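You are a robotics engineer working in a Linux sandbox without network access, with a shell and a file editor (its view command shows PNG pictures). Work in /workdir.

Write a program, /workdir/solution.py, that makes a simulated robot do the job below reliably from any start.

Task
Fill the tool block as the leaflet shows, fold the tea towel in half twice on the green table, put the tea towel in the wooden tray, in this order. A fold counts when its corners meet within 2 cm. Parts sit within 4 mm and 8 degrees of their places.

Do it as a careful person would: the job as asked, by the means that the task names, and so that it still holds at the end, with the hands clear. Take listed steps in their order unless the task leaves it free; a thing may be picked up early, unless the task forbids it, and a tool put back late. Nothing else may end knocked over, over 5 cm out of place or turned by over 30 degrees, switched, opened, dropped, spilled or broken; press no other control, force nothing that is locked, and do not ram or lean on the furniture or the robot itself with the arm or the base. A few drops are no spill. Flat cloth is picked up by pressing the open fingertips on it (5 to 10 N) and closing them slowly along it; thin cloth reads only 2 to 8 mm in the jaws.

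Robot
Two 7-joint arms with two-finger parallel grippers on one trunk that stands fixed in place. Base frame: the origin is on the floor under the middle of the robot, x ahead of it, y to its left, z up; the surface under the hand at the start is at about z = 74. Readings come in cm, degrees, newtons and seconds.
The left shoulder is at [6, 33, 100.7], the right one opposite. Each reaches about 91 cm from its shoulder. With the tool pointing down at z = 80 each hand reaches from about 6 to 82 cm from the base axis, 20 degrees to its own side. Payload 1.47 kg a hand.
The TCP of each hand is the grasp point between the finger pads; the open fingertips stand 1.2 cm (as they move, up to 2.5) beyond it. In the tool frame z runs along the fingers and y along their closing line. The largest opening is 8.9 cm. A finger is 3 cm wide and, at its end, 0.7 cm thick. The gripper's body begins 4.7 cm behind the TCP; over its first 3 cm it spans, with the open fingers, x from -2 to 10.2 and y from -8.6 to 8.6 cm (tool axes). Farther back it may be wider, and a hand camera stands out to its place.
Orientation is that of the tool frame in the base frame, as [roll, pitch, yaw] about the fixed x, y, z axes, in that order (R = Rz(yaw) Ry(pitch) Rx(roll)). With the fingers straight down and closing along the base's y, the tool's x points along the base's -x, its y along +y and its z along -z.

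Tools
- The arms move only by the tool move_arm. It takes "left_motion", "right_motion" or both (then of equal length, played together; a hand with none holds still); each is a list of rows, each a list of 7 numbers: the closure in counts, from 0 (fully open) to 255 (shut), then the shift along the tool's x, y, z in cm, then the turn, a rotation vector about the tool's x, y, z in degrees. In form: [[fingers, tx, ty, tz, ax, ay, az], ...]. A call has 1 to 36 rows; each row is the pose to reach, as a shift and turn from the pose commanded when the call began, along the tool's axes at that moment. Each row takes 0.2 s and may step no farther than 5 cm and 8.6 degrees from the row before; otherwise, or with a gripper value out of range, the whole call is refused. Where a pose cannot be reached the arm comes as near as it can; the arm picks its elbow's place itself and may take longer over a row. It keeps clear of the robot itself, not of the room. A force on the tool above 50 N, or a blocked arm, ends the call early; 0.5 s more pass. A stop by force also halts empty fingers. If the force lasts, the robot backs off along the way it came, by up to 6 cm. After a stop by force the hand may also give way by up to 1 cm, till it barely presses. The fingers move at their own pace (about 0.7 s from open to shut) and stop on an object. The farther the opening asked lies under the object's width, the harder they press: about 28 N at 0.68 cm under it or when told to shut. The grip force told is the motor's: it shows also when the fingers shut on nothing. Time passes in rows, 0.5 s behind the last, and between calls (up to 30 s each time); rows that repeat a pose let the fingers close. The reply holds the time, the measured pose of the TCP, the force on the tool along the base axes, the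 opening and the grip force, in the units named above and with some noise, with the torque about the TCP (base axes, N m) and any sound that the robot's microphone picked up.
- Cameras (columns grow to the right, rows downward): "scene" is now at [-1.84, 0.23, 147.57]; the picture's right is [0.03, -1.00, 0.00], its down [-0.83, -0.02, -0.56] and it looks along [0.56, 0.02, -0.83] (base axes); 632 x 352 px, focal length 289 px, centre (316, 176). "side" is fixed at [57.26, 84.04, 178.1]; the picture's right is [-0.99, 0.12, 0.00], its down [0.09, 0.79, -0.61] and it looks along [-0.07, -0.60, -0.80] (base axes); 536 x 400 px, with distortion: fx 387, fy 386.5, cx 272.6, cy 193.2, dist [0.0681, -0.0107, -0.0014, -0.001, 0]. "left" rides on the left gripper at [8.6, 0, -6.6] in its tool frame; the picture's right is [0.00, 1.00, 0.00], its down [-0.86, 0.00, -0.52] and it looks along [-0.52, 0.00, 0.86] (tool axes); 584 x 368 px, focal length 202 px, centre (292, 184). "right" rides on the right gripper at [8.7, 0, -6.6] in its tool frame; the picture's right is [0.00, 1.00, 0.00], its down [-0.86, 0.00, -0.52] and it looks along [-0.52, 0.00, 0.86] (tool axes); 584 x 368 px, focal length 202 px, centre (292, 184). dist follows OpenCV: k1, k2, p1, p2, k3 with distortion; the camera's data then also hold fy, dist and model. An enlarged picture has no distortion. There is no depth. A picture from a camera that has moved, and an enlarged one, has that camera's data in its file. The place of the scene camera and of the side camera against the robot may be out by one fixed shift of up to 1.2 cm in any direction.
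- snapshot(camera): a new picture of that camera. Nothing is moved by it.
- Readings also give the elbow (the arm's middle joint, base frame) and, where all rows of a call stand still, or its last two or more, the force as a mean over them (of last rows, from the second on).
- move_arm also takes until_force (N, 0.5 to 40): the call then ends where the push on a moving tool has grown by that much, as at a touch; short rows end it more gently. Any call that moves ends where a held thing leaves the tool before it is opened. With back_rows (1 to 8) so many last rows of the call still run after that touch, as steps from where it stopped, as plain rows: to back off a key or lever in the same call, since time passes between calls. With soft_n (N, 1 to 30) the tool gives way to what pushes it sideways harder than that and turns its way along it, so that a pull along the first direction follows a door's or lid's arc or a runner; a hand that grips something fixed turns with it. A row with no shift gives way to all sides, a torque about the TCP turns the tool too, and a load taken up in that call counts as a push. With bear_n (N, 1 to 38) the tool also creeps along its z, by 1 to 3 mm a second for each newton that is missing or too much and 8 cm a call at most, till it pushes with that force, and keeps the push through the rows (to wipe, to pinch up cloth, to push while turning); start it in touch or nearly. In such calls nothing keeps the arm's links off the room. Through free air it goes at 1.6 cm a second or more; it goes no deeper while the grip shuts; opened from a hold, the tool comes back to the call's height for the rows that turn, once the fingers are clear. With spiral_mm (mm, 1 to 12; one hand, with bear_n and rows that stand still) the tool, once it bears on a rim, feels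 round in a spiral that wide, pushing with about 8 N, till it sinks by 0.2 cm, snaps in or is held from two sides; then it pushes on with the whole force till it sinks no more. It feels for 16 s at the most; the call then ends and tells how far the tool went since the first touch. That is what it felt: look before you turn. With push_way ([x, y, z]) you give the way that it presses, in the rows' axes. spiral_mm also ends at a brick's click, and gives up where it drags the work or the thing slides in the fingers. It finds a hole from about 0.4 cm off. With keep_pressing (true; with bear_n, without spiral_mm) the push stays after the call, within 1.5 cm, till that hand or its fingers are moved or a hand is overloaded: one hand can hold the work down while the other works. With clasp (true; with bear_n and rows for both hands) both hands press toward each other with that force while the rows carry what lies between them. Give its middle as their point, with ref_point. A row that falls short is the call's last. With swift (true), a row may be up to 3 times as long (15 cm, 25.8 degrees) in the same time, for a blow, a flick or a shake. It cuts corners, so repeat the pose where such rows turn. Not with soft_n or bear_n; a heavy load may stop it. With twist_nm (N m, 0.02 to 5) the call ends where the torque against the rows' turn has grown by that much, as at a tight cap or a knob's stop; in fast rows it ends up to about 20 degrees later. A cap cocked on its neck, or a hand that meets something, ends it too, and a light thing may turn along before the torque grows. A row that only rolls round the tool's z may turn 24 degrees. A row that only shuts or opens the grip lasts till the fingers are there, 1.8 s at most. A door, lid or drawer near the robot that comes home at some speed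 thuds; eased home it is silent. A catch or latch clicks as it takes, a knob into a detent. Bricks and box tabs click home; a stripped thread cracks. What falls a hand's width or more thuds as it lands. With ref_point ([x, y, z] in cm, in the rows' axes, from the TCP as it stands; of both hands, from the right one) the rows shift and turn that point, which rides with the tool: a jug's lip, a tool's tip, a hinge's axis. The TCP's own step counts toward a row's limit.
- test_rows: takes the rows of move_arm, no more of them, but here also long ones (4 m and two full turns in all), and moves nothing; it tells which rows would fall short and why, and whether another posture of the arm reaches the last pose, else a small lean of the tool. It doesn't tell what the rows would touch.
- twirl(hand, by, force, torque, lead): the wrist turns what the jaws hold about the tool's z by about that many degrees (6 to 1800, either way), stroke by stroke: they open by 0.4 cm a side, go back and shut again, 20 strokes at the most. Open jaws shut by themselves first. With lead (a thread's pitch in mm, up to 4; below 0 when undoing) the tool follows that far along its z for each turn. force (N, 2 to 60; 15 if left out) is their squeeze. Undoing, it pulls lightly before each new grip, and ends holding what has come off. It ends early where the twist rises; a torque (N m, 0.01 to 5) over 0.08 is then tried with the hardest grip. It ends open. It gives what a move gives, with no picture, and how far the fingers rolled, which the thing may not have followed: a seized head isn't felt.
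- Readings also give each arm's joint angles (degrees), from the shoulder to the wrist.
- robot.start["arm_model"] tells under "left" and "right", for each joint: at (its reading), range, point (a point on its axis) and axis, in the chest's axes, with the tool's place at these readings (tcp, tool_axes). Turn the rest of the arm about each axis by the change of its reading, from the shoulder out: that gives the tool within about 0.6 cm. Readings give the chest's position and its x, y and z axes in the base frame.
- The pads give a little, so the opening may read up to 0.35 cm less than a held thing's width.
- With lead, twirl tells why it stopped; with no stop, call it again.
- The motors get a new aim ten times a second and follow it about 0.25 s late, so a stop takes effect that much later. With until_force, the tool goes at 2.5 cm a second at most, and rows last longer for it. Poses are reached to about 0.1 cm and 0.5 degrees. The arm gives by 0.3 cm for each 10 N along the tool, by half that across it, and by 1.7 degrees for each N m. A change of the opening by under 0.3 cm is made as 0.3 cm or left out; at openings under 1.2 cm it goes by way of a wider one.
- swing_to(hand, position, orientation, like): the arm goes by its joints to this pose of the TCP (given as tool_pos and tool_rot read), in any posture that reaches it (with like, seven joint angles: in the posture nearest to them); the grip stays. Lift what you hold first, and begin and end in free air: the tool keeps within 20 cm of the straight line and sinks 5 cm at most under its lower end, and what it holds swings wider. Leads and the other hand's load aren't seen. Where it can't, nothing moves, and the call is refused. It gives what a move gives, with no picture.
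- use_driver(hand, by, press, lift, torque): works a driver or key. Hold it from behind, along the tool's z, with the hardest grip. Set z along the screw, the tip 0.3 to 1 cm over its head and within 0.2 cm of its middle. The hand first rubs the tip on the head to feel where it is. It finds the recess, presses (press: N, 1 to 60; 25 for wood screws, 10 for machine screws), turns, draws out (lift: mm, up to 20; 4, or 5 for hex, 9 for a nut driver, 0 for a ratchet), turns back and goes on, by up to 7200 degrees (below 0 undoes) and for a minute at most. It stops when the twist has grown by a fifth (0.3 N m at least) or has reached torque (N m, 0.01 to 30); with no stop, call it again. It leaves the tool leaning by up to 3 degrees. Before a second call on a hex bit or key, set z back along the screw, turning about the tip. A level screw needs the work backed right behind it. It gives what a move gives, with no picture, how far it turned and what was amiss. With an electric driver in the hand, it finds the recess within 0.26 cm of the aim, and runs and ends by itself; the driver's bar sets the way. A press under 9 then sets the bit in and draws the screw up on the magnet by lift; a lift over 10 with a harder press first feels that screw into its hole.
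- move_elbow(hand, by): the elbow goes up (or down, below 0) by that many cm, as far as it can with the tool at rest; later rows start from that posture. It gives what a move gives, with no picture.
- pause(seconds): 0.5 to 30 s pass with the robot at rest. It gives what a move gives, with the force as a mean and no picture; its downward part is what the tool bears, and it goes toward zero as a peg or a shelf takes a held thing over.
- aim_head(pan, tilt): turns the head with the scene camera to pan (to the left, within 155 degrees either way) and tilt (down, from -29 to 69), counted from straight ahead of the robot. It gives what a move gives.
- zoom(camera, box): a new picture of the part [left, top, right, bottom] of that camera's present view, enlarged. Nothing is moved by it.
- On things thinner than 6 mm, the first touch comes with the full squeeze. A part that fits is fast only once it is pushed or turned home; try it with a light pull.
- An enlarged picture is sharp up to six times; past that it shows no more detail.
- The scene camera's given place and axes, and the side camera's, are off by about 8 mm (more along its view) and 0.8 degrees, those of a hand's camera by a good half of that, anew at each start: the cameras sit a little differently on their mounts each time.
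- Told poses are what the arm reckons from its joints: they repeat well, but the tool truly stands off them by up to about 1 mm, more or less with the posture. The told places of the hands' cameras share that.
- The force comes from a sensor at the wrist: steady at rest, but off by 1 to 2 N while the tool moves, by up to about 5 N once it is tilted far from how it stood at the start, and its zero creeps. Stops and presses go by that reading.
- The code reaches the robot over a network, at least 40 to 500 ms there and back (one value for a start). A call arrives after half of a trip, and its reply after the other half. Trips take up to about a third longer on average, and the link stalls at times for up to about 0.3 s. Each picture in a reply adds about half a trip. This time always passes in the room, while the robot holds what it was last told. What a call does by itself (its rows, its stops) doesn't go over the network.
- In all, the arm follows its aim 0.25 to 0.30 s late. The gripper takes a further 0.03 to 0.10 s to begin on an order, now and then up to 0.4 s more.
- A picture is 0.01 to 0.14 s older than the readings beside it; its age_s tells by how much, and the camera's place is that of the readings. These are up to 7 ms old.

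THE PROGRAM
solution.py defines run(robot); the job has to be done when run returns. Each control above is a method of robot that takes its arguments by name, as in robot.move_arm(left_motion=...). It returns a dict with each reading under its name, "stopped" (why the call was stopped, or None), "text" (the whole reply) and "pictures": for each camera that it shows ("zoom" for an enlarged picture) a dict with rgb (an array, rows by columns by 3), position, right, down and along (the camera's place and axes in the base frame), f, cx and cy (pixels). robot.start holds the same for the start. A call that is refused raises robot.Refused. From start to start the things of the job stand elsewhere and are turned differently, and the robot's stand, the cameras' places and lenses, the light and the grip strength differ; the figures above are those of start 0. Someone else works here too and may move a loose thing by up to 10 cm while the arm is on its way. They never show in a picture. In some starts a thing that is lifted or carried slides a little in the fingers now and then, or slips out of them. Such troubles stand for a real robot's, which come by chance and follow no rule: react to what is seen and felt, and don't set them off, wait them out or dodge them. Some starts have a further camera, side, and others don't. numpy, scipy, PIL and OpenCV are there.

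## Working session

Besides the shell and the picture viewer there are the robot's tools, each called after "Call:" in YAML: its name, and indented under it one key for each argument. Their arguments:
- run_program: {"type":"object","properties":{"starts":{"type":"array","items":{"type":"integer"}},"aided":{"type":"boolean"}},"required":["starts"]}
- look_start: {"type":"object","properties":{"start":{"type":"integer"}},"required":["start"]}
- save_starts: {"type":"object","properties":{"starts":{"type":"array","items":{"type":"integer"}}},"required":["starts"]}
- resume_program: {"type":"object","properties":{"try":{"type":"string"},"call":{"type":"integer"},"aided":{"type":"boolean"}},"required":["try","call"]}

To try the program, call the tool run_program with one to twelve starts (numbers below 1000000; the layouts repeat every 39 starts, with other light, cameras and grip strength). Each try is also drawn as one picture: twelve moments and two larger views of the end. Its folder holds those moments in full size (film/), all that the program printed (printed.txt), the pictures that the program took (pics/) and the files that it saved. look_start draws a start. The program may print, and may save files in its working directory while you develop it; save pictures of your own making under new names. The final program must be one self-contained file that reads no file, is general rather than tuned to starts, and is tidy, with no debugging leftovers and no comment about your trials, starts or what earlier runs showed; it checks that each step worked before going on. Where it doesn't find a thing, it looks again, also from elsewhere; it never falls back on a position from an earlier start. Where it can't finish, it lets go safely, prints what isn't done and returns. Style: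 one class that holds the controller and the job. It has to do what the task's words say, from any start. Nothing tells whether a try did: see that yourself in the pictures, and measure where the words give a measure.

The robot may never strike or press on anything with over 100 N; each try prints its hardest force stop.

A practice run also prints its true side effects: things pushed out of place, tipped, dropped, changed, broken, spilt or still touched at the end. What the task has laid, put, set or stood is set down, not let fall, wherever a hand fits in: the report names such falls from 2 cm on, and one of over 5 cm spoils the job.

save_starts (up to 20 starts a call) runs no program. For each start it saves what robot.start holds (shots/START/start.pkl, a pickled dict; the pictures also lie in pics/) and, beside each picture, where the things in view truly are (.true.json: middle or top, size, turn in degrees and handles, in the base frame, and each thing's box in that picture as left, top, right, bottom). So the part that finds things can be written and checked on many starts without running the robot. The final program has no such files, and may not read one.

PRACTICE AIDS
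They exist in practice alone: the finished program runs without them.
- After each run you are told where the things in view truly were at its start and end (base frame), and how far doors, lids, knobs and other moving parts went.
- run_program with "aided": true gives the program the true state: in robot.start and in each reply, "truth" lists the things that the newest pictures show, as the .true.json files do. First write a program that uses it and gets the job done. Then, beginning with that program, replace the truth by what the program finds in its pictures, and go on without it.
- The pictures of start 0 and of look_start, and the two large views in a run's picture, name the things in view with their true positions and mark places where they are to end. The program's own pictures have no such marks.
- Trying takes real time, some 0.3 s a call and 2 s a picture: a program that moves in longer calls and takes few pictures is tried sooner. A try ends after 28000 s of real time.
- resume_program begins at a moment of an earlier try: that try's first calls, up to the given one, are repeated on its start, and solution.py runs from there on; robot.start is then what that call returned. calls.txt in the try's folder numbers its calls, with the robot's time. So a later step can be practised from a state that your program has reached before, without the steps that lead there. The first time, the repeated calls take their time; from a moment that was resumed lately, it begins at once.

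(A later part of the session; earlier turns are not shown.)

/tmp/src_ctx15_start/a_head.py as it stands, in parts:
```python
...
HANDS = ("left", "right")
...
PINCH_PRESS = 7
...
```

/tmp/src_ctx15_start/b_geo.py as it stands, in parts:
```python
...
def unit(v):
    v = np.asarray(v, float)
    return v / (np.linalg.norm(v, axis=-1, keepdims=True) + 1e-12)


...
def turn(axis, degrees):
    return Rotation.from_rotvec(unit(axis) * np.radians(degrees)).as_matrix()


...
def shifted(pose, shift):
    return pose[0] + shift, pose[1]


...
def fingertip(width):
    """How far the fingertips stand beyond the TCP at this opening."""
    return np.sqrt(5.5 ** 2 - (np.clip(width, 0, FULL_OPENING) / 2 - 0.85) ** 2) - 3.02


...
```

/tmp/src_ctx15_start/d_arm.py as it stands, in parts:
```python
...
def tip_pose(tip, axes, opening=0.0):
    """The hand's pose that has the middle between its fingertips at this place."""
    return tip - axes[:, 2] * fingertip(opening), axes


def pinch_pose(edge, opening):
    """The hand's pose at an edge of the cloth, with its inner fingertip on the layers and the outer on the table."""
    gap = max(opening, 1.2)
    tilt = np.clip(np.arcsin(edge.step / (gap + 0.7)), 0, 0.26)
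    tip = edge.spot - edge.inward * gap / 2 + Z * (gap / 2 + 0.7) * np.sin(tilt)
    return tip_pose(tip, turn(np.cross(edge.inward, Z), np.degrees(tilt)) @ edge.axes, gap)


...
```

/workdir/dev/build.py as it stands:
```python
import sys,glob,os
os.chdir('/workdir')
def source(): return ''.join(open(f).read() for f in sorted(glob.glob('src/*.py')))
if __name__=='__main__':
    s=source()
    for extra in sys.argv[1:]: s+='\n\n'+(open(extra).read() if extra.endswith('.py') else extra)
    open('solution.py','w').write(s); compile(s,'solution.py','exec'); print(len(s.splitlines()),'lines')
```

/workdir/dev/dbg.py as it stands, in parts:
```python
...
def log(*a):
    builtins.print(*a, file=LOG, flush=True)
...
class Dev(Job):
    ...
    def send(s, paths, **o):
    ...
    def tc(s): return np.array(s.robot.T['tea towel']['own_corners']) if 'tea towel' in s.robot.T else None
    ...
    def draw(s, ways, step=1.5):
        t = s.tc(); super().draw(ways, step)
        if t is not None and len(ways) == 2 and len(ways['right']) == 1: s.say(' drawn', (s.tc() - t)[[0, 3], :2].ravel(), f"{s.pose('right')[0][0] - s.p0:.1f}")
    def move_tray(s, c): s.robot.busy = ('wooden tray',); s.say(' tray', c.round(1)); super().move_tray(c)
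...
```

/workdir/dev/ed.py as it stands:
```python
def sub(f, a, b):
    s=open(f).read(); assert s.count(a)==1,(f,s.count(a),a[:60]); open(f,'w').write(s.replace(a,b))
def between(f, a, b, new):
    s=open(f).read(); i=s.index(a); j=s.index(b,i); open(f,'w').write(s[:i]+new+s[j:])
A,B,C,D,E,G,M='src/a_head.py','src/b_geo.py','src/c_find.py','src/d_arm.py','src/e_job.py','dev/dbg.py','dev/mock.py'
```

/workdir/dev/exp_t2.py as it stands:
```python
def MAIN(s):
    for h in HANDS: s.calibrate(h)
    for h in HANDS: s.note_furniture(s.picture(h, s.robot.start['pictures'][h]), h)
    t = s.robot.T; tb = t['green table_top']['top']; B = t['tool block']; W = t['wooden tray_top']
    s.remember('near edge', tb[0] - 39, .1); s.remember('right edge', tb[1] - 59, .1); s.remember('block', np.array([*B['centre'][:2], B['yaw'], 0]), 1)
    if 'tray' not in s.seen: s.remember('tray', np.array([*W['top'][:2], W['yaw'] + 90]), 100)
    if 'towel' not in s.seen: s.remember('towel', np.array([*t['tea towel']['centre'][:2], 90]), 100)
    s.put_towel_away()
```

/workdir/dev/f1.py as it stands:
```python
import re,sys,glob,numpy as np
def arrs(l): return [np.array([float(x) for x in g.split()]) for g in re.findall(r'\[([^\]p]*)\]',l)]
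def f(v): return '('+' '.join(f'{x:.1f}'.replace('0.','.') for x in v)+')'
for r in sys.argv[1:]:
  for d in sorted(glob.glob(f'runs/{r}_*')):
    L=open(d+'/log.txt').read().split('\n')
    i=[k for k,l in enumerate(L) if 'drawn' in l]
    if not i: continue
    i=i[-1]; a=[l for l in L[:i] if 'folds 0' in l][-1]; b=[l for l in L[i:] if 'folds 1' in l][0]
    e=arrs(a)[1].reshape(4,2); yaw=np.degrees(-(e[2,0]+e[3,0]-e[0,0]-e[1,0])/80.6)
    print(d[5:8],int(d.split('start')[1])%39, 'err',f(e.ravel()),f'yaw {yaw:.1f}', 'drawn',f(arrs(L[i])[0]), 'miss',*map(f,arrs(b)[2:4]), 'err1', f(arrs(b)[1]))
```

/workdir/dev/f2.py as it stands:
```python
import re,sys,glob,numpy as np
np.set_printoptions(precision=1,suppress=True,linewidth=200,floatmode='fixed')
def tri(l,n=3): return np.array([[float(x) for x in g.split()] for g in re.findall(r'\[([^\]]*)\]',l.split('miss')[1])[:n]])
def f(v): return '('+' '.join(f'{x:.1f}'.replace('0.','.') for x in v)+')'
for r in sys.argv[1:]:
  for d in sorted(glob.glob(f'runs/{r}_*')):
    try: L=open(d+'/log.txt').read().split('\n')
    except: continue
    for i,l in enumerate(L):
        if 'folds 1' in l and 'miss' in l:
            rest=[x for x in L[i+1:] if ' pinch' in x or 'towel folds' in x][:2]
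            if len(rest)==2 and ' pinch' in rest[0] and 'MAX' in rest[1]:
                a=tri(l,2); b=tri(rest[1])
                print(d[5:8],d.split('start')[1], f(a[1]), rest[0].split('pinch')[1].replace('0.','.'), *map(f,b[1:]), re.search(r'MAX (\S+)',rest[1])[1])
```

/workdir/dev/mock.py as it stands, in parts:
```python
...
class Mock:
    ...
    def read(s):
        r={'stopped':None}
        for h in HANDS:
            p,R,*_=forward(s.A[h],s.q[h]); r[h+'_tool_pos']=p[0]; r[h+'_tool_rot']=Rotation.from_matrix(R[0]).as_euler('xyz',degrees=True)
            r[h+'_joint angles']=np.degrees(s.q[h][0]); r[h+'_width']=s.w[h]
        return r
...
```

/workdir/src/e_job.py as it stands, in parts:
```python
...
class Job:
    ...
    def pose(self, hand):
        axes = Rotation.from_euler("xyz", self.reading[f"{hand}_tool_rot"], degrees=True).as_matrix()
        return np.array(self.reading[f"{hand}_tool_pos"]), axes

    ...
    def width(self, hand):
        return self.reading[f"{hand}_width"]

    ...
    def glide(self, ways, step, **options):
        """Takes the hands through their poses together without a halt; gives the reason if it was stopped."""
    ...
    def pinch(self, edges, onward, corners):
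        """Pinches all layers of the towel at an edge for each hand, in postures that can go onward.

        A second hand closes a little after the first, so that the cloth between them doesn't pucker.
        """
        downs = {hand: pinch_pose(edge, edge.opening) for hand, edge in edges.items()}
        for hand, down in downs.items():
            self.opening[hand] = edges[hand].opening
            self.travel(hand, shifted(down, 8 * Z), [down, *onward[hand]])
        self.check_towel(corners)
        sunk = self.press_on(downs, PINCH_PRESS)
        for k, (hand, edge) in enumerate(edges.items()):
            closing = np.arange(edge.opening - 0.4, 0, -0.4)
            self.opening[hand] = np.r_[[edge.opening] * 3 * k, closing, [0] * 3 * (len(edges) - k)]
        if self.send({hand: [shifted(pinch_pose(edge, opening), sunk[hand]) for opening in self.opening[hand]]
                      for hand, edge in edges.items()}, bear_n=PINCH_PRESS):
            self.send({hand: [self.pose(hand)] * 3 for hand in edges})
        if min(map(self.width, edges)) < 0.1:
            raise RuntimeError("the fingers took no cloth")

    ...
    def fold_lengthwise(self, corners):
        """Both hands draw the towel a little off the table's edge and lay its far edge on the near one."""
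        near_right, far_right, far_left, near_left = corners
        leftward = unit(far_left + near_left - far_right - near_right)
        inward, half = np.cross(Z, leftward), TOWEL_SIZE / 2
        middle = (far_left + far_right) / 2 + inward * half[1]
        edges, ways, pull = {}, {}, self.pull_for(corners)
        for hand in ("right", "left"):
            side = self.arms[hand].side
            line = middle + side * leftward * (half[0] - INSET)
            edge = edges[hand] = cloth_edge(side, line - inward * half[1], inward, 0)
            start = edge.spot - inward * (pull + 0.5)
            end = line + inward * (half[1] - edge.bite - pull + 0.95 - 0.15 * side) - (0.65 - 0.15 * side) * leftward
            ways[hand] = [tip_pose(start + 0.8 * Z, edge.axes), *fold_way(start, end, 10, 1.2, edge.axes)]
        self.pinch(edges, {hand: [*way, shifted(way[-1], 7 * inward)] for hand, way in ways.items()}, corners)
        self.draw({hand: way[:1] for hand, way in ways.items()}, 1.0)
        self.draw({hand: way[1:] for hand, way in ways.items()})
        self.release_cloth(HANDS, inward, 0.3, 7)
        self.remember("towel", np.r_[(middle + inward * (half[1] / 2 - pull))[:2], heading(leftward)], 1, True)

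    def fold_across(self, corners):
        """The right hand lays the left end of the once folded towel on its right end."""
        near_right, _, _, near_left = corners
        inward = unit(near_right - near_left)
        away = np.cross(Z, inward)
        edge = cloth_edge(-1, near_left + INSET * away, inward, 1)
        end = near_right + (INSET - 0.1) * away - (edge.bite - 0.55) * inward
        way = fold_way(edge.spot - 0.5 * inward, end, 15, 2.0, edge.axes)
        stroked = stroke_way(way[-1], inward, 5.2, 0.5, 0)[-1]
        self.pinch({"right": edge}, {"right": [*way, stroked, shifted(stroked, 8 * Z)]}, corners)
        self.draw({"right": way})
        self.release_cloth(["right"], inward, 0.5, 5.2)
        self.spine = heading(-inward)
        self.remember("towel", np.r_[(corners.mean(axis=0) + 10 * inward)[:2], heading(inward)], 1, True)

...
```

View /workdir/view/a.png

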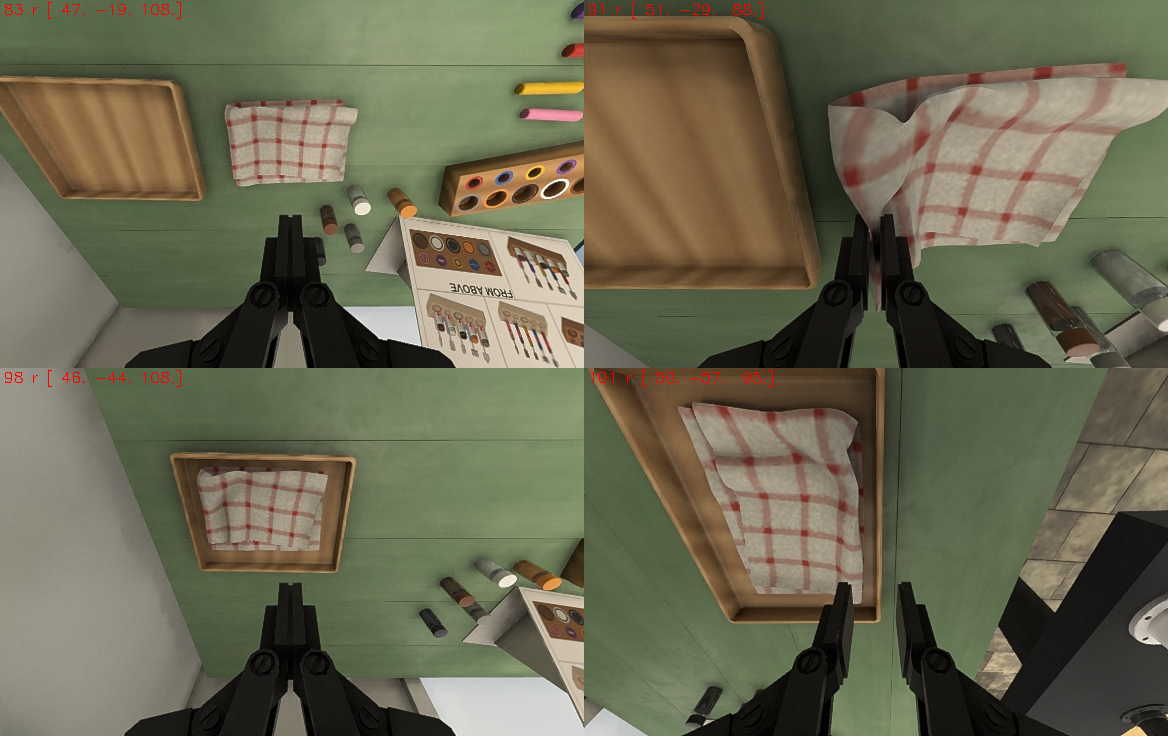

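```bash
cd /workdir && python - <<'EOF'
exec(open('dev/ed.py').read())
between(E,'''        for k, (hand, edge) in enumerate(edges.items()):
            closing''','''            self.send({hand: [self.pose(hand)] * 3 for hand in edges})''','''        openings = np.r_[np.arange(edges["right"].opening - 0.4, 0, -0.4), 0].repeat(len(edges))
        openings = np.r_[openings, 0, 0]
        self.opening.update(dict.fromkeys(edges, openings))
        if self.send({hand: [shifted(pinch_pose(edge, opening), sunk[hand]) for opening in openings]
                      for hand, edge in edges.items()}, bear_n=PINCH_PRESS):
''')
sub(E,'''"""Pinches all layers of the towel at an edge for each hand, in postures that can go onward.

        A second hand closes a little after the first, so that the cloth between them doesn't pucker.
        """''','''"""Pinches all layers of the towel at an edge for each hand, in postures that can go onward."""''')
sub(E,'pull + 0.95 - 0.15 * side) - (0.65 - 0.15 * side) * leftward','pull + 0.85 - 0.35 * side) - (0.85 - 0.15 * side) * leftward')
sub(E,'(edge.bite - 0.55) * inward','(edge.bite - 1.1) * inward')
sub(G,'''f"{s.pose('right')[0][0] - s.p0:.1f}")''','''f"{s.pose('right')[0][0] - s.p0:.1f}", 'T', [s.reading[h + '_ft_force'][1] for h in HANDS])''')
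EOF
cat > dev/exp_t4.py <<'EOF'
class Dev(Dev):
    def draw(s, ways, step=1.5):
        super().draw(ways, step)
        if len(ways) == 2 and len(ways['right']) == 1: s.robot.snapshot(camera='left')
EOF
cat > dev/exp_t5.py <<'EOF'
class Dev(Dev):
    def lay_in_tray(s, c): raise KeyboardInterrupt
_M = MAIN
def MAIN(s):
    try: _M(s)
    except KeyboardInterrupt: pass
EOF
python dev/build.py dev/dbg.py dev/exp_t2.py dev/exp_t4.py dev/exp_t5.py; awk 'length>120' src/*.py
```

```text
2292 lines
```

Call:
run_program:
  starts: [27334,27341,27349,27350,27339,27343,27356,27359]
  aided: true

```text
start 27334: the program ran to its end; ended at 89 s after 36 calls; force stops 0; side effects: none; picture: runs/097_start27334/film.png
truly, at the start (base frame, cm): tool block middle [65.9, 32.2, 76.0], turned 109.0 degrees; little spade middle [46.3, 25.1, 74.7], turned 178.0 degrees; little rake middle [36.3, 31.2, 74.7], turned 174.0 degrees; little tamper middle [50.6, 27.9, 74.7], turned 176.0 degrees; little brush middle [40.8, 24.5, 74.7], turned 178.0 degrees; little dibber middle [54.3, 28.2, 74.7], turned 178.0 degrees; gravel vial middle [76.1, 5.0, 77.0], turned -73.0 degrees; sand vial middle [83.4, -3.8, 77.0], turned -116.0 degrees; charcoal vial middle [70.3, 3.6, 77.0], turned 59.0 degrees; chalk vial middle [73.9, -19.2, 77.0], turned -122.0 degrees; bark vial middle [63.3, 13.9, 77.0], turned 174.0 degrees; tea towel middle [49.7, -8.4, 74.1], its own corners [[34.8, -28.9, 74.1], [63.0, -29.1, 74.1], [63.9, 11.2, 74.1], [35.7, 11.4, 74.1]], 100% lying open; green table top [71.5, -5.0, 74.0], turned 90.0 degrees; wooden tray top [56.6, -45.0, 74.5], turned 93.0 degrees
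truly, at the end (base frame, cm): tool block middle [65.9, 32.2, 76.0], turned 109.0 degrees; little spade middle [46.3, 25.1, 74.7], turned 178.0 degrees; little rake middle [36.3, 31.2, 74.7], turned 174.0 degrees; little tamper middle [50.6, 27.9, 74.7], turned 176.0 degrees; little brush middle [40.8, 24.5, 74.7], turned 178.0 degrees; little dibber middle [54.3, 28.2, 74.7], turned 178.0 degrees; gravel vial middle [76.1, 5.0, 77.0], turned -73.0 degrees; sand vial middle [83.4, -3.8, 77.0], turned -116.0 degrees; charcoal vial middle [70.3, 3.6, 77.0], turned 59.0 degrees; chalk vial middle [73.9, -19.2, 77.0], turned -122.0 degrees; bark vial middle [63.3, 13.9, 77.0], turned 174.0 degrees; tea towel middle [42.1, -19.9, 74.5], its own corners [[36.1, -28.6, 74.1], [34.2, -28.0, 74.1], [34.5, -30.7, 74.3], [37.7, -29.3, 75.8]], 29% lying open; green table top [71.5, -5.0, 74.0], turned 90.0 degrees; wooden tray top [56.6, -45.0, 74.5], turned 93.0 degrees; wooden tray middle [56.6, -45.0, 75.4], turned -87.0 degrees; folded yellow t-shirt middle [56.5, 71.8, 77.1], turned -89.0 degrees

start 27341: the program ran to its end; ended at 109 s after 40 calls; force stops 0; side effects: none; picture: runs/097_start27341/film.png
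truly, at the start (base frame, cm): tool block middle [65.3, 22.3, 76.0], turned 103.0 degrees; little spade middle [45.7, 26.6, 74.7], turned -180.0 degrees; little rake middle [35.3, 26.4, 74.7], turned -177.0 degrees; little tamper middle [50.3, 22.1, 74.7], turned -178.0 degrees; little brush middle [41.5, 24.7, 74.7], turned 180.0 degrees; little dibber middle [54.3, 25.5, 74.7], turned 178.0 degrees; gravel vial middle [78.7, -5.7, 77.0], turned 32.0 degrees; sand vial middle [69.5, 1.7, 77.0], turned -156.0 degrees; charcoal vial middle [82.8, -12.8, 77.0], turned 34.0 degrees; chalk vial middle [68.8, -6.5, 77.0], turned -101.0 degrees; bark vial middle [73.6, -11.4, 77.0], turned -171.0 degrees; tea towel middle [50.3, -14.3, 74.1], its own corners [[35.9, -35.0, 74.1], [64.0, -34.7, 74.1], [64.1, 5.6, 74.1], [36.0, 5.3, 74.1]], 100% lying open; green table top [71.5, -10.0, 74.0], turned 90.0 degrees; wooden tray top [59.2, -47.8, 74.5], turned 91.0 degrees; wooden tray middle [59.2, -47.8, 75.4], turned -89.0 degrees
truly, at the end (base frame, cm): tool block middle [65.3, 22.3, 76.0], turned 103.0 degrees; little spade middle [45.7, 26.6, 74.7], turned -180.0 degrees; little rake middle [35.3, 26.4, 74.7], turned -177.0 degrees; little tamper middle [50.3, 22.1, 74.7], turned -178.0 degrees; little brush middle [41.5, 24.7, 74.7], turned 180.0 degrees; little dibber middle [54.3, 25.5, 74.7], turned 178.0 degrees; gravel vial middle [78.7, -5.7, 77.0], turned 32.0 degrees; sand vial middle [69.5, 1.7, 77.0], turned -156.0 degrees; charcoal vial middle [82.8, -12.8, 77.0], turned 34.0 degrees; chalk vial middle [68.8, -6.5, 77.0], turned -101.0 degrees; bark vial middle [73.6, -11.4, 77.0], turned -171.0 degrees; tea towel middle [43.7, -26.2, 74.6], its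 own corners [[36.8, -34.8, 74.1], [37.2, -34.7, 74.3], [36.5, -36.3, 74.1], [37.0, -35.7, 75.1]], 28% lying open; green table top [71.5, -10.0, 74.0], turned 90.0 degrees; wooden tray top [59.2, -47.8, 74.5], turned 91.0 degrees; folded yellow t-shirt middle [56.5, 66.8, 77.1], turned -89.0 degrees; wooden tray middle [59.2, -47.8, 75.4], turned -89.0 degrees

start 27349: the program ran to its end; ended at 96 s after 38 calls; force stops 0; side effects: none; picture: runs/097_start27349/film.png
truly, at the start (base frame, cm): tool block middle [58.4, 25.4, 76.0], turned -86.0 degrees; little spade middle [40.5, 24.9, 74.7], turned -175.0 degrees; little rake middle [30.4, 25.9, 74.7], turned -173.0 degrees; little tamper middle [45.3, 23.1, 74.7], turned -180.0 degrees; little brush middle [35.7, 23.7, 74.7], turned -178.0 degrees; little dibber middle [49.5, 17.4, 74.7], turned -171.0 degrees; gravel vial middle [61.7, -5.4, 77.0], turned -170.0 degrees; sand vial middle [76.2, -5.6, 77.0], turned -76.0 degrees; charcoal vial middle [79.6, -18.9, 77.0], turned -17.0 degrees; chalk vial middle [73.9, -18.1, 77.0], turned -21.0 degrees; bark vial middle [65.0, 5.0, 77.0], turned -136.0 degrees; tea towel middle [42.8, -14.1, 74.1], its own corners [[27.4, -34.1, 74.1], [55.6, -35.1, 74.1], [57.5, 5.1, 74.1], [29.4, 6.1, 74.1]], 100% lying open; green table top [66.5, -10.0, 74.0], turned 90.0 degrees; wooden tray top [57.1, -48.0, 74.5], turned 105.0 degrees
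truly, at the end (base frame, cm): tool block middle [58.4, 25.4, 76.0], turned -86.0 degrees; little spade middle [40.5, 24.9, 74.7], turned -175.0 degrees; little rake middle [30.4, 25.9, 74.7], turned -173.0 degrees; little tamper middle [45.3, 23.1, 74.7], turned -180.0 degrees; little brush middle [35.7, 23.7, 74.7], turned -178.0 degrees; little dibber middle [49.5, 17.4, 74.7], turned -171.0 degrees; gravel vial middle [61.7, -5.4, 77.0], turned -170.0 degrees; sand vial middle [76.2, -5.6, 77.0], turned -76.0 degrees; charcoal vial middle [79.6, -18.9, 77.0], turned -17.0 degrees; chalk vial middle [73.9, -18.1, 77.0], turned -21.0 degrees; bark vial middle [65.0, 5.0, 77.0], turned -136.0 degrees; tea towel middle [37.1, -25.4, 74.5], its own corners [[29.5, -33.8, 74.1], [29.9, -33.8, 74.3], [29.1, -35.1, 74.3], [29.7, -34.2, 75.5]], 28% lying open; green table top [66.5, -10.0, 74.0], turned 90.0 degrees; wooden tray top [57.1, -48.0, 74.5], turned 105.0 degrees; folded yellow t-shirt middle [51.5, 66.8, 77.1], turned -89.0 degrees; folded yellow t-shirt middle [51.8, 67.2, 75.0], turned -91.0 degrees

start 27350: the program ran to its end; ended at 95 s after 40 calls; force stops 0; side effects: none; picture: runs/097_start27350/film.png
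truly, at the start (base frame, cm): tool block middle [61.7, 39.0, 76.0], turned 101.0 degrees; little spade middle [40.5, 30.5, 74.7], turned -180.0 degrees; little rake middle [30.1, 37.1, 74.7], turned -176.0 degrees; little tamper middle [44.3, 29.8, 74.7], turned -177.0 degrees; little brush middle [35.9, 29.6, 74.7], turned -179.0 degrees; little dibber middle [51.9, 31.9, 74.7], turned -177.0 degrees; gravel vial middle [64.1, 1.5, 77.0], turned -94.0 degrees; sand vial middle [65.2, -19.1, 77.0], turned -141.0 degrees; charcoal vial middle [79.8, -10.2, 77.0], turned -64.0 degrees; chalk vial middle [69.9, -1.9, 77.0], turned -22.0 degrees; bark vial middle [67.7, 16.5, 77.0], turned -131.0 degrees; tea towel middle [44.1, -1.5, 74.1], its own corners [[29.5, -22.1, 74.1], [57.6, -22.0, 74.1], [58.1, 18.2, 74.1], [29.9, 18.2, 74.1]], 100% lying open; green table top [66.5, 0.0, 74.0], turned 90.0 degrees; wooden tray top [45.1, -39.1, 74.5], turned 111.0 degrees; wooden tray middle [45.1, -39.1, 75.4], turned -69.0 degrees
truly, at the end (base frame, cm): tool block middle [61.7, 39.0, 76.0], turned 101.0 degrees; little spade middle [40.5, 30.5, 74.7], turned -180.0 degrees; little rake middle [30.1, 37.1, 74.7], turned -176.0 degrees; little tamper middle [44.3, 29.8, 74.7], turned -177.0 degrees; little brush middle [35.9, 29.6, 74.7], turned -179.0 degrees; little dibber middle [51.9, 31.9, 74.7], turned -177.0 degrees; gravel vial middle [64.1, 1.5, 77.0], turned -94.0 degrees; sand vial middle [65.2, -19.1, 77.0], turned -141.0 degrees; charcoal vial middle [79.8, -10.2, 77.0], turned -64.0 degrees; chalk vial middle [69.9, -1.9, 77.0], turned -22.0 degrees; bark vial middle [67.7, 16.5, 77.0], turned -131.0 degrees; tea towel middle [37.6, -13.6, 74.5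], its own corners [[30.5, -22.3, 74.1], [31.0, -22.0, 74.2], [30.3, -24.0, 74.1], [30.6, -23.1, 75.5]], 29% lying open; green table top [66.5, 0.0, 74.0], turned 90.0 degrees; wooden tray top [45.1, -39.1, 74.5], turned 111.0 degrees; wooden tray middle [45.1, -39.1, 75.4], turned -69.0 degrees; folded yellow t-shirt middle [51.5, 76.8, 77.1], turned -89.0 degrees

start 27339: the program ran to its end; ended at 96 s after 38 calls; force stops 0; side effects: none; picture: runs/097_start27339/film.png
truly, at the start (base frame, cm): tool block middle [59.5, 33.7, 76.0], turned 89.0 degrees; little spade middle [41.1, 30.8, 74.7], turned -174.0 degrees; little rake middle [29.5, 25.2, 74.7], turned -180.0 degrees; little tamper middle [45.3, 33.1, 74.7], turned -180.0 degrees; little brush middle [35.3, 31.6, 74.7], turned 179.0 degrees; little dibber middle [50.7, 32.6, 74.7], turned 167.0 degrees; gravel vial middle [66.4, 6.8, 77.0], turned 146.0 degrees; sand vial middle [83.0, -2.7, 77.0], turned 166.0 degrees; charcoal vial middle [67.6, -9.2, 77.0], turned -148.0 degrees; chalk vial middle [84.6, 5.7, 77.0], turned 20.0 degrees; bark vial middle [64.5, 16.8, 77.0], turned -86.0 degrees; tea towel middle [42.8, -4.6, 74.1], its own corners [[28.8, -25.6, 74.1], [56.9, -24.7, 74.1], [56.2, 15.5, 74.1], [28.1, 14.7, 74.1]], 100% lying open; green table top [66.5, 0.0, 74.0], turned 90.0 degrees; wooden tray top [58.4, -40.9, 74.5], turned 70.0 degrees
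truly, at the end (base frame, cm): tool block middle [59.5, 33.7, 76.0], turned 89.0 degrees; little spade middle [41.1, 30.8, 74.7], turned -174.0 degrees; little rake middle [29.5, 25.2, 74.7], turned -180.0 degrees; little tamper middle [45.3, 33.1, 74.7], turned -180.0 degrees; little brush middle [35.3, 31.6, 74.7], turned 179.0 degrees; little dibber middle [50.7, 32.6, 74.7], turned 167.0 degrees; gravel vial middle [66.4, 6.8, 77.0], turned 146.0 degrees; sand vial middle [83.0, -2.7, 77.0], turned 166.0 degrees; charcoal vial middle [67.6, -9.2, 77.0], turned -148.0 degrees; chalk vial middle [84.6, 5.7, 77.0], turned 20.0 degrees; bark vial middle [64.5, 16.8, 77.0], turned -86.0 degrees; tea towel middle [36.9, -16.5, 74.5], its own corners [[30.2, -25.5, 74.1], [30.4, -25.1, 74.3], [29.7, -26.9, 74.1], [30.0, -25.9, 75.6]], 29% lying open; green table top [66.5, 0.0, 74.0], turned 90.0 degrees; wooden tray top [58.4, -40.9, 74.5], turned 70.0 degrees; folded yellow t-shirt middle [51.5, 76.8, 77.1], turned -89.0 degrees; wooden tray middle [58.4, -40.9, 75.4], turned -110.0 degrees

start 27343: the program ran to its end; ended at 94 s after 36 calls; force stops 0; side effects: none; picture: runs/097_start27343/film.png
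truly, at the start (base frame, cm): tool block middle [54.5, 37.8, 76.0], turned 87.0 degrees; little spade middle [34.8, 27.3, 74.7], turned -178.0 degrees; little rake middle [26.6, 23.7, 74.7], turned 172.0 degrees; little tamper middle [40.1, 21.5, 74.7], turned -173.0 degrees; little brush middle [31.1, 26.4, 74.7], turned -180.0 degrees; little dibber middle [45.2, 22.4, 74.7], turned -173.0 degrees; gravel vial middle [67.9, 1.4, 77.0], turned -177.0 degrees; sand vial middle [57.4, -9.7, 77.0], turned -55.0 degrees; charcoal vial middle [62.7, -11.6, 77.0], turned -173.0 degrees; chalk vial middle [59.9, 7.2, 77.0], turned 33.0 degrees; bark vial middle [61.5, -2.4, 77.0], turned -97.0 degrees; tea towel middle [37.3, -9.1, 74.1], its own corners [[23.1, -30.0, 74.1], [51.3, -29.3, 74.1], [50.8, 10.9, 74.1], [22.7, 10.3, 74.1]], 100% lying open; green table top [61.5, -5.0, 74.0], turned 90.0 degrees; wooden tray top [39.9, -47.5, 74.5], turned 107.0 degrees
truly, at the end (base frame, cm): tool block middle [54.5, 37.8, 76.0], turned 87.0 degrees; little spade middle [34.8, 27.3, 74.7], turned -178.0 degrees; little rake middle [26.6, 23.7, 74.7], turned 172.0 degrees; little tamper middle [40.1, 21.5, 74.7], turned -173.0 degrees; little brush middle [31.1, 26.4, 74.7], turned -180.0 degrees; little dibber middle [45.2, 22.4, 74.7], turned -173.0 degrees; gravel vial middle [67.9, 1.4, 77.0], turned -177.0 degrees; sand vial middle [57.4, -9.7, 77.0], turned -55.0 degrees; charcoal vial middle [62.7, -11.6, 77.0], turned -173.0 degrees; chalk vial middle [59.9, 7.2, 77.0], turned 33.0 degrees; bark vial middle [61.5, -2.4, 77.0], turned -97.0 degrees; tea towel middle [35.7, -20.9, 74.5], its own corners [[28.9, -30.0, 74.1], [29.3, -29.8, 74.3], [28.2, -30.9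, 74.4], [28.9, -30.1, 75.5]], 29% lying open; green table top [61.5, -5.0, 74.0], turned 90.0 degrees; wooden tray top [39.9, -47.5, 74.5], turned 107.0 degrees; folded yellow t-shirt middle [46.5, 71.8, 77.1], turned -89.0 degrees; wooden tray middle [39.9, -47.5, 75.4], turned -73.0 degrees

start 27356: the program ran to its end; ended at 91 s after 38 calls; force stops 0; side effects: none; picture: runs/097_start27356/film.png
truly, at the start (base frame, cm): tool block middle [60.4, 34.0, 76.0], turned 89.0 degrees; little spade middle [41.3, 24.9, 74.7], turned 177.0 degrees; little rake middle [29.7, 31.9, 74.7], turned -178.0 degrees; little tamper middle [47.7, 32.5, 74.7], turned 180.0 degrees; little brush middle [35.5, 21.5, 74.7], turned -180.0 degrees; little dibber middle [51.8, 24.8, 74.7], turned -178.0 degrees; gravel vial middle [63.9, -0.8, 77.0], turned -85.0 degrees; sand vial middle [77.4, -2.9, 77.0], turned -58.0 degrees; charcoal vial middle [64.5, -13.1, 77.0], turned 17.0 degrees; chalk vial middle [76.5, 9.6, 77.0], turned 17.0 degrees; bark vial middle [69.5, 9.4, 77.0], turned 97.0 degrees; tea towel middle [42.7, -6.4, 74.1], its own corners [[26.8, -26.0, 74.1], [54.9, -27.7, 74.1], [57.9, 12.4, 74.1], [29.8, 14.1, 74.1]], 100% lying open; green table top [66.5, -5.0, 74.0], turned 90.0 degrees; wooden tray top [48.5, -48.0, 74.5], turned 84.0 degrees; wooden tray middle [48.5, -48.0, 75.4], turned -96.0 degrees
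truly, at the end (base frame, cm): tool block middle [60.4, 34.0, 76.0], turned 89.0 degrees; little spade middle [41.3, 24.9, 74.7], turned 177.0 degrees; little rake middle [29.7, 31.9, 74.7], turned -178.0 degrees; little tamper middle [47.7, 32.5, 74.7], turned 180.0 degrees; little brush middle [35.5, 21.5, 74.7], turned -180.0 degrees; little dibber middle [51.8, 24.8, 74.7], turned -178.0 degrees; gravel vial middle [63.9, -0.8, 77.0], turned -85.0 degrees; sand vial middle [77.4, -2.9, 77.0], turned -58.0 degrees; charcoal vial middle [64.5, -13.1, 77.0], turned 17.0 degrees; chalk vial middle [76.5, 9.6, 77.0], turned 17.0 degrees; bark vial middle [69.5, 9.4, 77.0], turned 97.0 degrees; tea towel middle [37.4, -18.0, 74.5], its own corners [[30.0, -26.4, 74.1], [30.1, -25.8, 74.3], [29.7, -28.0, 74.1], [29.7, -27.0, 75.2]], 28% lying open; green table top [66.5, -5.0, 74.0], turned 90.0 degrees; wooden tray top [48.5, -48.0, 74.5], turned 84.0 degrees; folded yellow t-shirt middle [51.5, 71.8, 77.1], turned -89.0 degrees; folded yellow t-shirt middle [51.8, 72.2, 75.0], turned -91.0 degrees

start 27359: the program ran to its end; ended at 85 s after 38 calls; force stops 0; side effects: none; picture: runs/097_start27359/film.png
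truly, at the start (base frame, cm): tool block middle [61.4, 24.6, 76.0], turned 84.0 degrees; little spade middle [41.0, 26.5, 74.7], turned -178.0 degrees; little rake middle [31.6, 33.0, 74.7], turned 178.0 degrees; little tamper middle [44.9, 27.8, 74.7], turned 179.0 degrees; little brush middle [36.5, 26.6, 74.7], turned 173.0 degrees; little dibber middle [49.4, 30.4, 74.7], turned -172.0 degrees; gravel vial middle [63.1, -22.4, 77.0], turned 131.0 degrees; sand vial middle [81.7, -12.6, 77.0], turned 106.0 degrees; charcoal vial middle [82.1, -3.5, 77.0], turned 7.0 degrees; chalk vial middle [72.7, -5.9, 77.0], turned -99.0 degrees; bark vial middle [64.4, 4.9, 77.0], turned 21.0 degrees; tea towel middle [43.7, -7.2, 74.1], its own corners [[29.6, -28.2, 74.1], [57.7, -27.4, 74.1], [57.1, 12.9, 74.1], [29.0, 12.1, 74.1]], 100% lying open; green table top [66.5, -5.0, 74.0], turned 90.0 degrees; wooden tray top [52.9, -44.5, 74.5], turned 73.0 degrees; tool block leaflet middle [79.5, 29.3, 87.3], turned -88.0 degrees; wooden tray middle [52.9, -44.5, 75.4], turned -107.0 degrees
truly, at the end (base frame, cm): tool block middle [61.4, 24.6, 76.0], turned 84.0 degrees; little spade middle [41.0, 26.5, 74.7], turned -178.0 degrees; little rake middle [31.6, 33.0, 74.7], turned 178.0 degrees; little tamper middle [44.9, 27.8, 74.7], turned 179.0 degrees; little brush middle [36.5, 26.6, 74.7], turned 173.0 degrees; little dibber middle [49.4, 30.4, 74.7], turned -172.0 degrees; gravel vial middle [63.2, -22.4, 77.0], turned 130.0 degrees; sand vial middle [81.7, -12.6, 77.0], turned 106.0 degrees; charcoal vial middle [82.1, -3.5, 77.0], turned 7.0 degrees; chalk vial middle [72.7, -5.9, 77.0], turned -99.0 degrees; bark vial middle [64.4, 4.9, 77.0], turned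 21.0 degrees; tea towel middle [36.9, -19.4, 74.5], its own corners [[30.1, -28.2, 74.1], [30.6, -28.0, 74.2], [29.6, -29.7, 74.1], [29.8, -28.9, 75.3]], 29% lying open; green table top [66.5, -5.0, 74.0], turned 90.0 degrees; wooden tray top [52.9, -44.5, 74.5], turned 73.0 degrees; folded yellow t-shirt middle [51.5, 71.8, 77.1], turned -89.0 degrees; folded yellow t-shirt middle [51.8, 72.2, 75.0], turned -91.0 degrees
```

```bash
cd /workdir; python dev/f1.py 097; python dev/f2.py 097; grep -h " drawn" runs/097_*/log.txt | sed 's/.* T//'; grep -h '!!' runs/097_*/log.txt
```

```text
097 27334 (-3.3 -.2 .4)  [] [.61] (-1.6 -2.1 .2) (1.6 -.7 1.7) 4.10
097 27339 (-.3 -.3 .6)  [] [.73] (-.5 -1.4 .0) (-.2 -.4 1.5) 1.94
097 27341 (-1.0 -.5 .7)  [] [.72] (-.2 -1.5 .0) (.2 -.9 1.0) 1.76
097 27343 (-.8 -.6 .3)  [] [.68] (-.7 -.9 .3) (.0 -.1 1.4) 1.56
097 27349 (-1.1 -.5 .4)  [] [.68] (-.3 -1.3 .2) (.2 -.4 1.4) 1.62
097 27350 (-.6 -.3 .7)  [] [.65] (-.1 -1.7 .0) (.1 -.8 1.4) 2.12
097 27356 (.0 .0 .6)  [] [.72] (-.1 -1.6 .0) (-.2 -.6 1.1) 2.24
097 27359 (-.7 -.5 .4)  [] [.69] (-.5 -1.5 .0) (-.3 -.7 1.2) 1.97
 [-3.1, 2.7]
 [-0.3, 0.6]
 [-0.8, 0.3]
 [-1.4, 1.4]
 [-0.8, 1.2]
 [-0.3, 0.8]
 [-1.0, 0.7]
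 [-0.4, 0.6]Traceback (most recent call last):
  File "/workdir/dev/f1.py", line 11, in <module>
    print(d[5:8],int(d.split('start')[1])%39, 'err',f(e.ravel()),f'yaw {yaw:.1f}', 'drawn',f(arrs(L[i])[0]), 'miss',*map(f,arrs(b)[2:4]), 'err1', f(arrs(b)[1]))
                                                                                             ~~~~^^^^^^
  File "/workdir/dev/f1.py", line 2, in arrs
    def arrs(l): return [np.array([float(x) for x in g.split()]) for g in re.findall(r'\[([^\]p]*)\]',l)]
                                   ~~~~~^^^
ValueError: could not convert string to float: '-3.1,'
```

```bash
cd /workdir && sed -i 's/float(x) for x in g.split()/float(x.strip(",")) for x in g.split()/' dev/f1.py && python dev/f1.py 097 && cat > dev/lp.py <<'EOF'
import sys,glob,cv2,numpy as np
ims=[]
for d in sorted(sum((glob.glob(f'runs/{r}_*') for r in sys.argv[1:]),[])):
    for f in sorted(glob.glob(d+'/pics/*_left.png')):
        if '000_' in f: continue
        im=cv2.imread(f)[20:300,112:472].copy(); cv2.putText(im,d[5:8]+' '+d[-5:]+' '+f.split('/')[-1][:3],(3,14),0,.5,(0,0,255),1); ims.append(im)
cols=4
ims+=[0*ims[0]]*(-len(ims)%cols)
cv2.imwrite('view/a.png',np.vstack([np.hstack(ims[i:i+cols]) for i in range(0,len(ims),cols)]))
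EOF
python dev/lp.py 097
```

```text
097 34 err (.1 .5 -.1 .3 .2 -.3 .4 -.1) yaw -0.4 drawn (1.1 -.1 1.1 -.2) miss (-1.9 .6 .7) (-3.3 -.2 .4) err1 (-1.8 .1 -3.4 -.3)
097 0 err (-.3 .3 -.6 .5 -.2 -.2 -.1 -.2) yaw -0.4 drawn (1.7 .2 1.9 .1) miss (.3 .4 .9) (-.3 -.3 .6) err1 (-.3 .4 -.2 -.4)
097 2 err (.1 .3 .2 .4 .2 -.1 .3 -.3) yaw -0.1 drawn (1.1 .1 1.3 .1) miss (.6 .3 1.1) (-1.0 -.5 .7) err1 (.1 .2 -.7 -.2)
097 4 err (.2 .5 -.3 .6 -.1 .1 .0 -.1) yaw 0.0 drawn (6.4 .1 6.2 .0) miss (.3 .3 .6) (-.8 -.6 .3) err1 (.1 .7 -.4 -.0)
097 10 err (-.0 .5 -.2 .2 .1 -.2 .2 -.2) yaw -0.4 drawn (2.4 .4 3.0 .3) miss (.4 .1 .8) (-1.1 -.5 .4) err1 (-.0 .4 -.9 -.2)
097 11 err (.2 .4 .4 .5 .2 .0 .1 -.2) yaw 0.2 drawn (1.1 .0 1.2 .0) miss (.7 .4 1.7) (-.6 -.3 .7) err1 (.1 -.2 -.5 .1)
097 17 err (.3 .6 .2 .5 .3 -.0 .1 -.2) yaw 0.1 drawn (3.2 -.3 3.0 -.3) miss (.2 .6 .9) (.0 .0 .6) err1 (.1 .5 .1 .2)
097 20 err (-.1 .4 -.2 .4 .1 -.1 .2 .1) yaw -0.4 drawn (1.1 .0 .9 -.1) miss (.7 .4 1.5) (-.7 -.5 .4) err1 (-.3 .0 -.5 .0)
```

View /workdir/view/a.png

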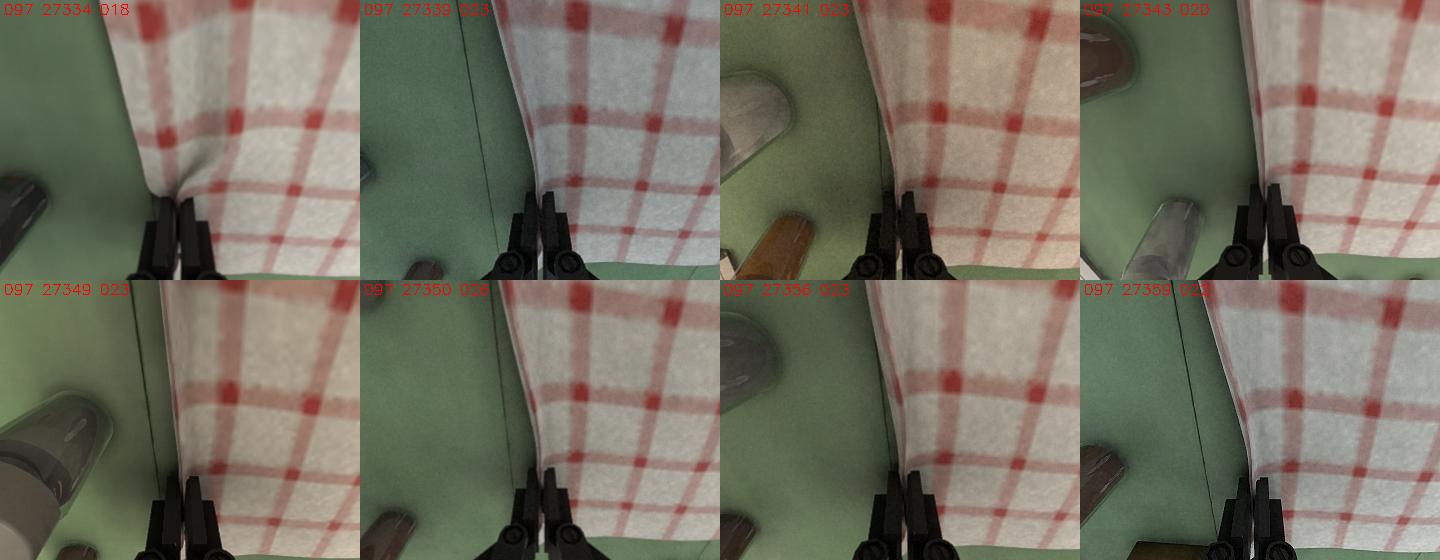

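```bash
cd /workdir && for d in runs/097_* runs/096_* runs/075_*; do echo $d $(grep -m1 " pinch" $d/log.txt | sed 's/.*pinch//') $(grep -m1 'folds 1' $d/log.txt | sed 's/.*sides//;s/err.*miss//'); done; cat runs/097_start27334/calls.txt | cut -c1-150 | head -24; sed -n 1,200p src/b_geo.py | grep -n "def fingertip" -A8
```

```text
runs/097_start27334 [] [0.25, 0.29] [14.5 40.8 16. 39.8] [-1.9 0.6 0.7] [-3.3 -0.2 0.4]
runs/097_start27339 [] [0.26, 0.43] [14. 40.8 14.1 39.5] [0.3 0.4 0.9] [-0.3 -0.3 0.6]
runs/097_start27341 [] [0.29, 0.24] [14. 41. 14.3 39.8] [0.6 0.3 1.1] [-1. -0.5 0.7]
runs/097_start27343 [] [0.25, 0.25] [14. 40.8 14.3 39.5] [0.3 0.3 0.6] [-0.8 -0.6 0.3]
runs/097_start27349 [] [0.43, 0.25] [14.1 40.9 14.5 39.7] [0.4 0.1 0.8] [-1.1 -0.5 0.4]
runs/097_start27350 [] [0.25, 0.25] [14.3 41.3 14.5 40.5] [0.7 0.4 1.7] [-0.6 -0.3 0.7]
runs/097_start27356 [] [0.24, 0.24] [14.3 40.7 14.5 40. ] [0.2 0.6 0.9] [0. 0. 0.6]
runs/097_start27359 [] [0.23, 0.23] [14.3 41. 14.5 40.3] [0.7 0.4 1.5] [-0.7 -0.5 0.4]
runs/096_start27320 [] [0.24, 0.24] [14. 41. 14.3 40. ] [0. 0.5 0.8] [-0.4 -0.2 0.5]
runs/096_start27334 [] [0.43, 0.25] [14.3 41.3 14.5 40.1] [0.3 0.4 1.8] [-1.6 -0.6 0.6]
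runs/096_start27339 [] [0.23, 0.23] [14. 40.8 14.3 39.8] [0.4 0.3 0.9] [-0.6 -0.4 0.2]
runs/096_start27341 [] [0.24, 0.29] [14. 41.3 14.3 39.5] [0.4 0.3 1.1] [-1.2 -0.5 0.4]
runs/096_start27343 [] [0.28, 0.25] [14. 40.8 14.3 39.8] [0.3 0.1 0.3] [-0.6 -0.4 0.3]
runs/096_start27345 [] [0.22, 0.22] [14.1 41.1 14.3 39.6] [0.4 0.2 0.9] [-0.8 -0.2 0.7]
runs/096_start27348 [] [0.24, 0.24] [13.8 41.1 14.3 39.8] [0.2 0.4 0.8] [-0.5 -0.4 0.8]
runs/096_start27349 [] [0.25, 0.25] [14.3 40.9 14.3 39.8] [ 0.5 -0.1 0.8] [-1.2 -0.4 0.5]
runs/096_start27350 [] [0.25, 0.25] [14. 41.3 14.6 39.8] [0.2 0.4 0.9] [-0.8 -0.3 0.5]
runs/096_start27356 [] [0.24, 0.24] [14.3 41.2 14.5 39.7] [0.2 0.4 0.9] [-0.6 -0.3 0.6]
runs/096_start27357 [] [0.24, 0.44] [14.1 40.9 14. 39.9] [0.2 0.5 0.7] [ 0.1 -0.2 0.9]
runs/096_start27359 [] [0.23, 0.23] [14. 40.8 14.5 39.8] [0.3 0.4 0.9] [-0.6 -0.1 0.4]
runs/075_start27317 [] [0.24, 0.24] [14.2 41. 14.5 39.8] [0.5 0.2 0.8] [-0.4 -0.2 0.7]
runs/075_start27320 [] [0.24, 0.24] [14. 41. 14.6 40. ] [0. 0.5 0.8] [-0.5 -0.2 0.5]
runs/075_start27323 [] [0.28, 0.28] [14. 40.8 14.3 39.8] [0.1 0.5 0.8] [-0.5 -0.1 0.6]
runs/075_start27328 [] [0.24, 0.24] [14.3 41.1 15.5 39. ] [-1.2 0.7 0.7] [-3.2 -0.7 0.5]
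runs/075_start27333 [] [0.23, 0.27] [14.3 41. 14.5 39.8] [0.2 0.3 0.8] [-0.6 -0.3 0.4]
runs/075_start27334 [] [0.25, 0.25] [14.3 40.7 14.4 40.4] [-2.3 1.4 0.4] [-1.4 0.7 0.9]
1 0.1 s zoom
2 0.6 s zoom
3 4.6 s move_arm
4 6.1 s move_arm
5 7.8 s move_arm
6 7.9 s snapshot
7 12.8 s move_arm
8 16.9 s move_arm
9 17.0 s snapshot
10 18.8 s move_arm
11 20.8 s move_arm
12 32.7 s move_arm
13 34.0 s move_arm
14 34.1 s snapshot
15 39.6 s move_arm
16 42.3 s move_arm
17 45.4 s move_arm
18 46.9 s move_arm
19 50.6 s move_arm
20 51.9 s move_arm
21 56.3 s move_arm
22 56.4 s snapshot
23 58.6 s move_arm
24 60.3 s swing_to
98:def fingertip(width):
99-    """How far the fingertips stand beyond the TCP at this opening."""
100-    return np.sqrt(5.5 ** 2 - (np.clip(width, 0, FULL_OPENING) / 2 - 0.85) ** 2) - 3.02
101-
102-
103-@lru_cache(maxsize=None)
104-def hand_pieces(width):
105-    """Points on the hand's convex pieces, in its own frame; the last three are its camera."""
106-    t, w = fingertip(width), width / 2
```

```bash
cd /workdir && cat > dev/exp_q.py <<'EOF'
def MAIN(s):
    hands = HANDS
    y = s.pose('right')[1][:, 1] * (1, 1, 0); inward = unit(y * np.sign(y @ -X)); side = np.cross(inward, Z)
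    t0 = s.tc(); F = np.array([side, -inward, Z]).T
    edges = {}
    for h in hands:
        p, R = s.pose(h); tip = p + R[:, 2] * fingertip(5.5)
        edges[h] = Record(spot=tip + inward * 5.5 / 2, inward=inward, axes=R, step=0)
    base = np.r_[np.arange(5.5 - STEP, 0, -STEP), 0, 0, 0]
    def pose(h, o):
        e = edges[h]; gap = max(o, 1.2); up = np.interp(o, *RISE)
        R = turn(np.cross(inward, Z), np.degrees(-np.arcsin(up / (gap + 0.7))))
        return tip_pose(e.spot - R @ inward * gap / 2 + Z * max(-up, 0) + Z * max(0.7 * up / (gap + .7), 0), R @ e.axes, gap)
    ops = {h: np.r_[[5.5] * max(k, 0), base, [0] * max(-k, 0)] for h, k in (('left', LEAD), ('right', -LEAD))}
    s.opening.update(ops)
    s.send({h: [pose(h, o) for o in ops[h]] for h, e in edges.items()}, bear_n=PINCH_PRESS)
    f = [s.reading[h + '_ft_force'][1] for h in hands]
    s.glide({h: [tip_pose(e.spot - inward * 1.5 + 0.8 * Z, e.axes)] for h, e in edges.items()}, 1.0)
    log('PQ', LEAD, STEP, RISE, [s.width(h) for h in hands], *[((q - o) @ F).round(1) for q, o in zip(s.tc()[1:3], t0[1:3])], 'f', f, [s.reading[h + '_ft_force'][1] for h in hands], 'grip', s.reading['left_gripper_force'])
    s.robot.snapshot(camera='left')
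EOF
python dev/build.py dev/dbg.py dev/exp_q.py 'LEAD,STEP,RISE=13,.4,([0,5],[0,0])' dev/resume.py
```

```text
2307 lines
```

Call:
resume_program:
  try: "097_start27334"
  call: 11
  aided: true

```text
start 27334: the program ran to its end; ended at 29 s after 5 calls; force stops 0; side effects: tea towel is still touched; picture: runs/098_start27334/film.png
truly, at the start (base frame, cm): tool block middle [65.9, 32.2, 76.0], turned 109.0 degrees; little spade middle [46.3, 25.1, 74.7], turned 178.0 degrees; little rake middle [36.3, 31.2, 74.7], turned 174.0 degrees; little tamper middle [50.6, 27.9, 74.7], turned 176.0 degrees; little brush middle [40.8, 24.5, 74.7], turned 178.0 degrees; little dibber middle [54.3, 28.2, 74.7], turned 178.0 degrees; gravel vial middle [76.1, 5.0, 77.0], turned -73.0 degrees; sand vial middle [83.4, -3.8, 77.0], turned -116.0 degrees; charcoal vial middle [70.3, 3.6, 77.0], turned 59.0 degrees; chalk vial middle [73.9, -19.2, 77.0], turned -122.0 degrees; bark vial middle [63.3, 13.9, 77.0], turned 174.0 degrees; tea towel middle [49.7, -8.4, 74.1], its own corners [[34.8, -28.9, 74.1], [63.0, -29.1, 74.1], [63.9, 11.2, 74.1], [35.7, 11.4, 74.1]], 100% lying open; green table top [71.5, -5.0, 74.0], turned 90.0 degrees; wooden tray top [56.6, -45.0, 74.5], turned 93.0 degrees
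truly, at the end (base frame, cm): tool block middle [65.9, 32.2, 76.0], turned 109.0 degrees; little spade middle [46.3, 25.1, 74.7], turned 178.0 degrees; little rake middle [36.3, 31.2, 74.7], turned 174.0 degrees; little tamper middle [50.6, 27.9, 74.7], turned 176.0 degrees; little brush middle [40.8, 24.5, 74.7], turned 178.0 degrees; little dibber middle [54.3, 28.2, 74.7], turned 178.0 degrees; gravel vial middle [76.1, 5.0, 77.0], turned -73.0 degrees; sand vial middle [83.4, -3.8, 77.0], turned -116.0 degrees; charcoal vial middle [70.3, 3.6, 77.0], turned 59.0 degrees; chalk vial middle [73.9, -19.2, 77.0], turned -122.0 degrees; bark vial middle [63.3, 13.9, 77.0], turned 174.0 degrees; tea towel middle [50.2, -8.4, 74.2], its own corners [[35.5, -28.8, 74.1], [62.7, -27.6, 74.5], [63.5, 10.3, 74.4], [36.6, 11.4, 74.1]], 95% lying open; green table top [71.5, -5.0, 74.0], turned 90.0 degrees; wooden tray top [56.6, -45.0, 74.5], turned 93.0 degrees; wooden tray middle [56.6, -45.0, 75.4], turned -87.0 degrees; tool block leaflet middle [90.5, 25.9, 87.3], turned -88.0 degrees
```

```bash
cd /workdir && python dev/build.py dev/dbg.py dev/exp_q.py 'LEAD,STEP,RISE=0,.4,([0,1.5,2.5,3.6],[0,0.5,0.7,0])' dev/resume.py
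```

```text
2307 lines
```

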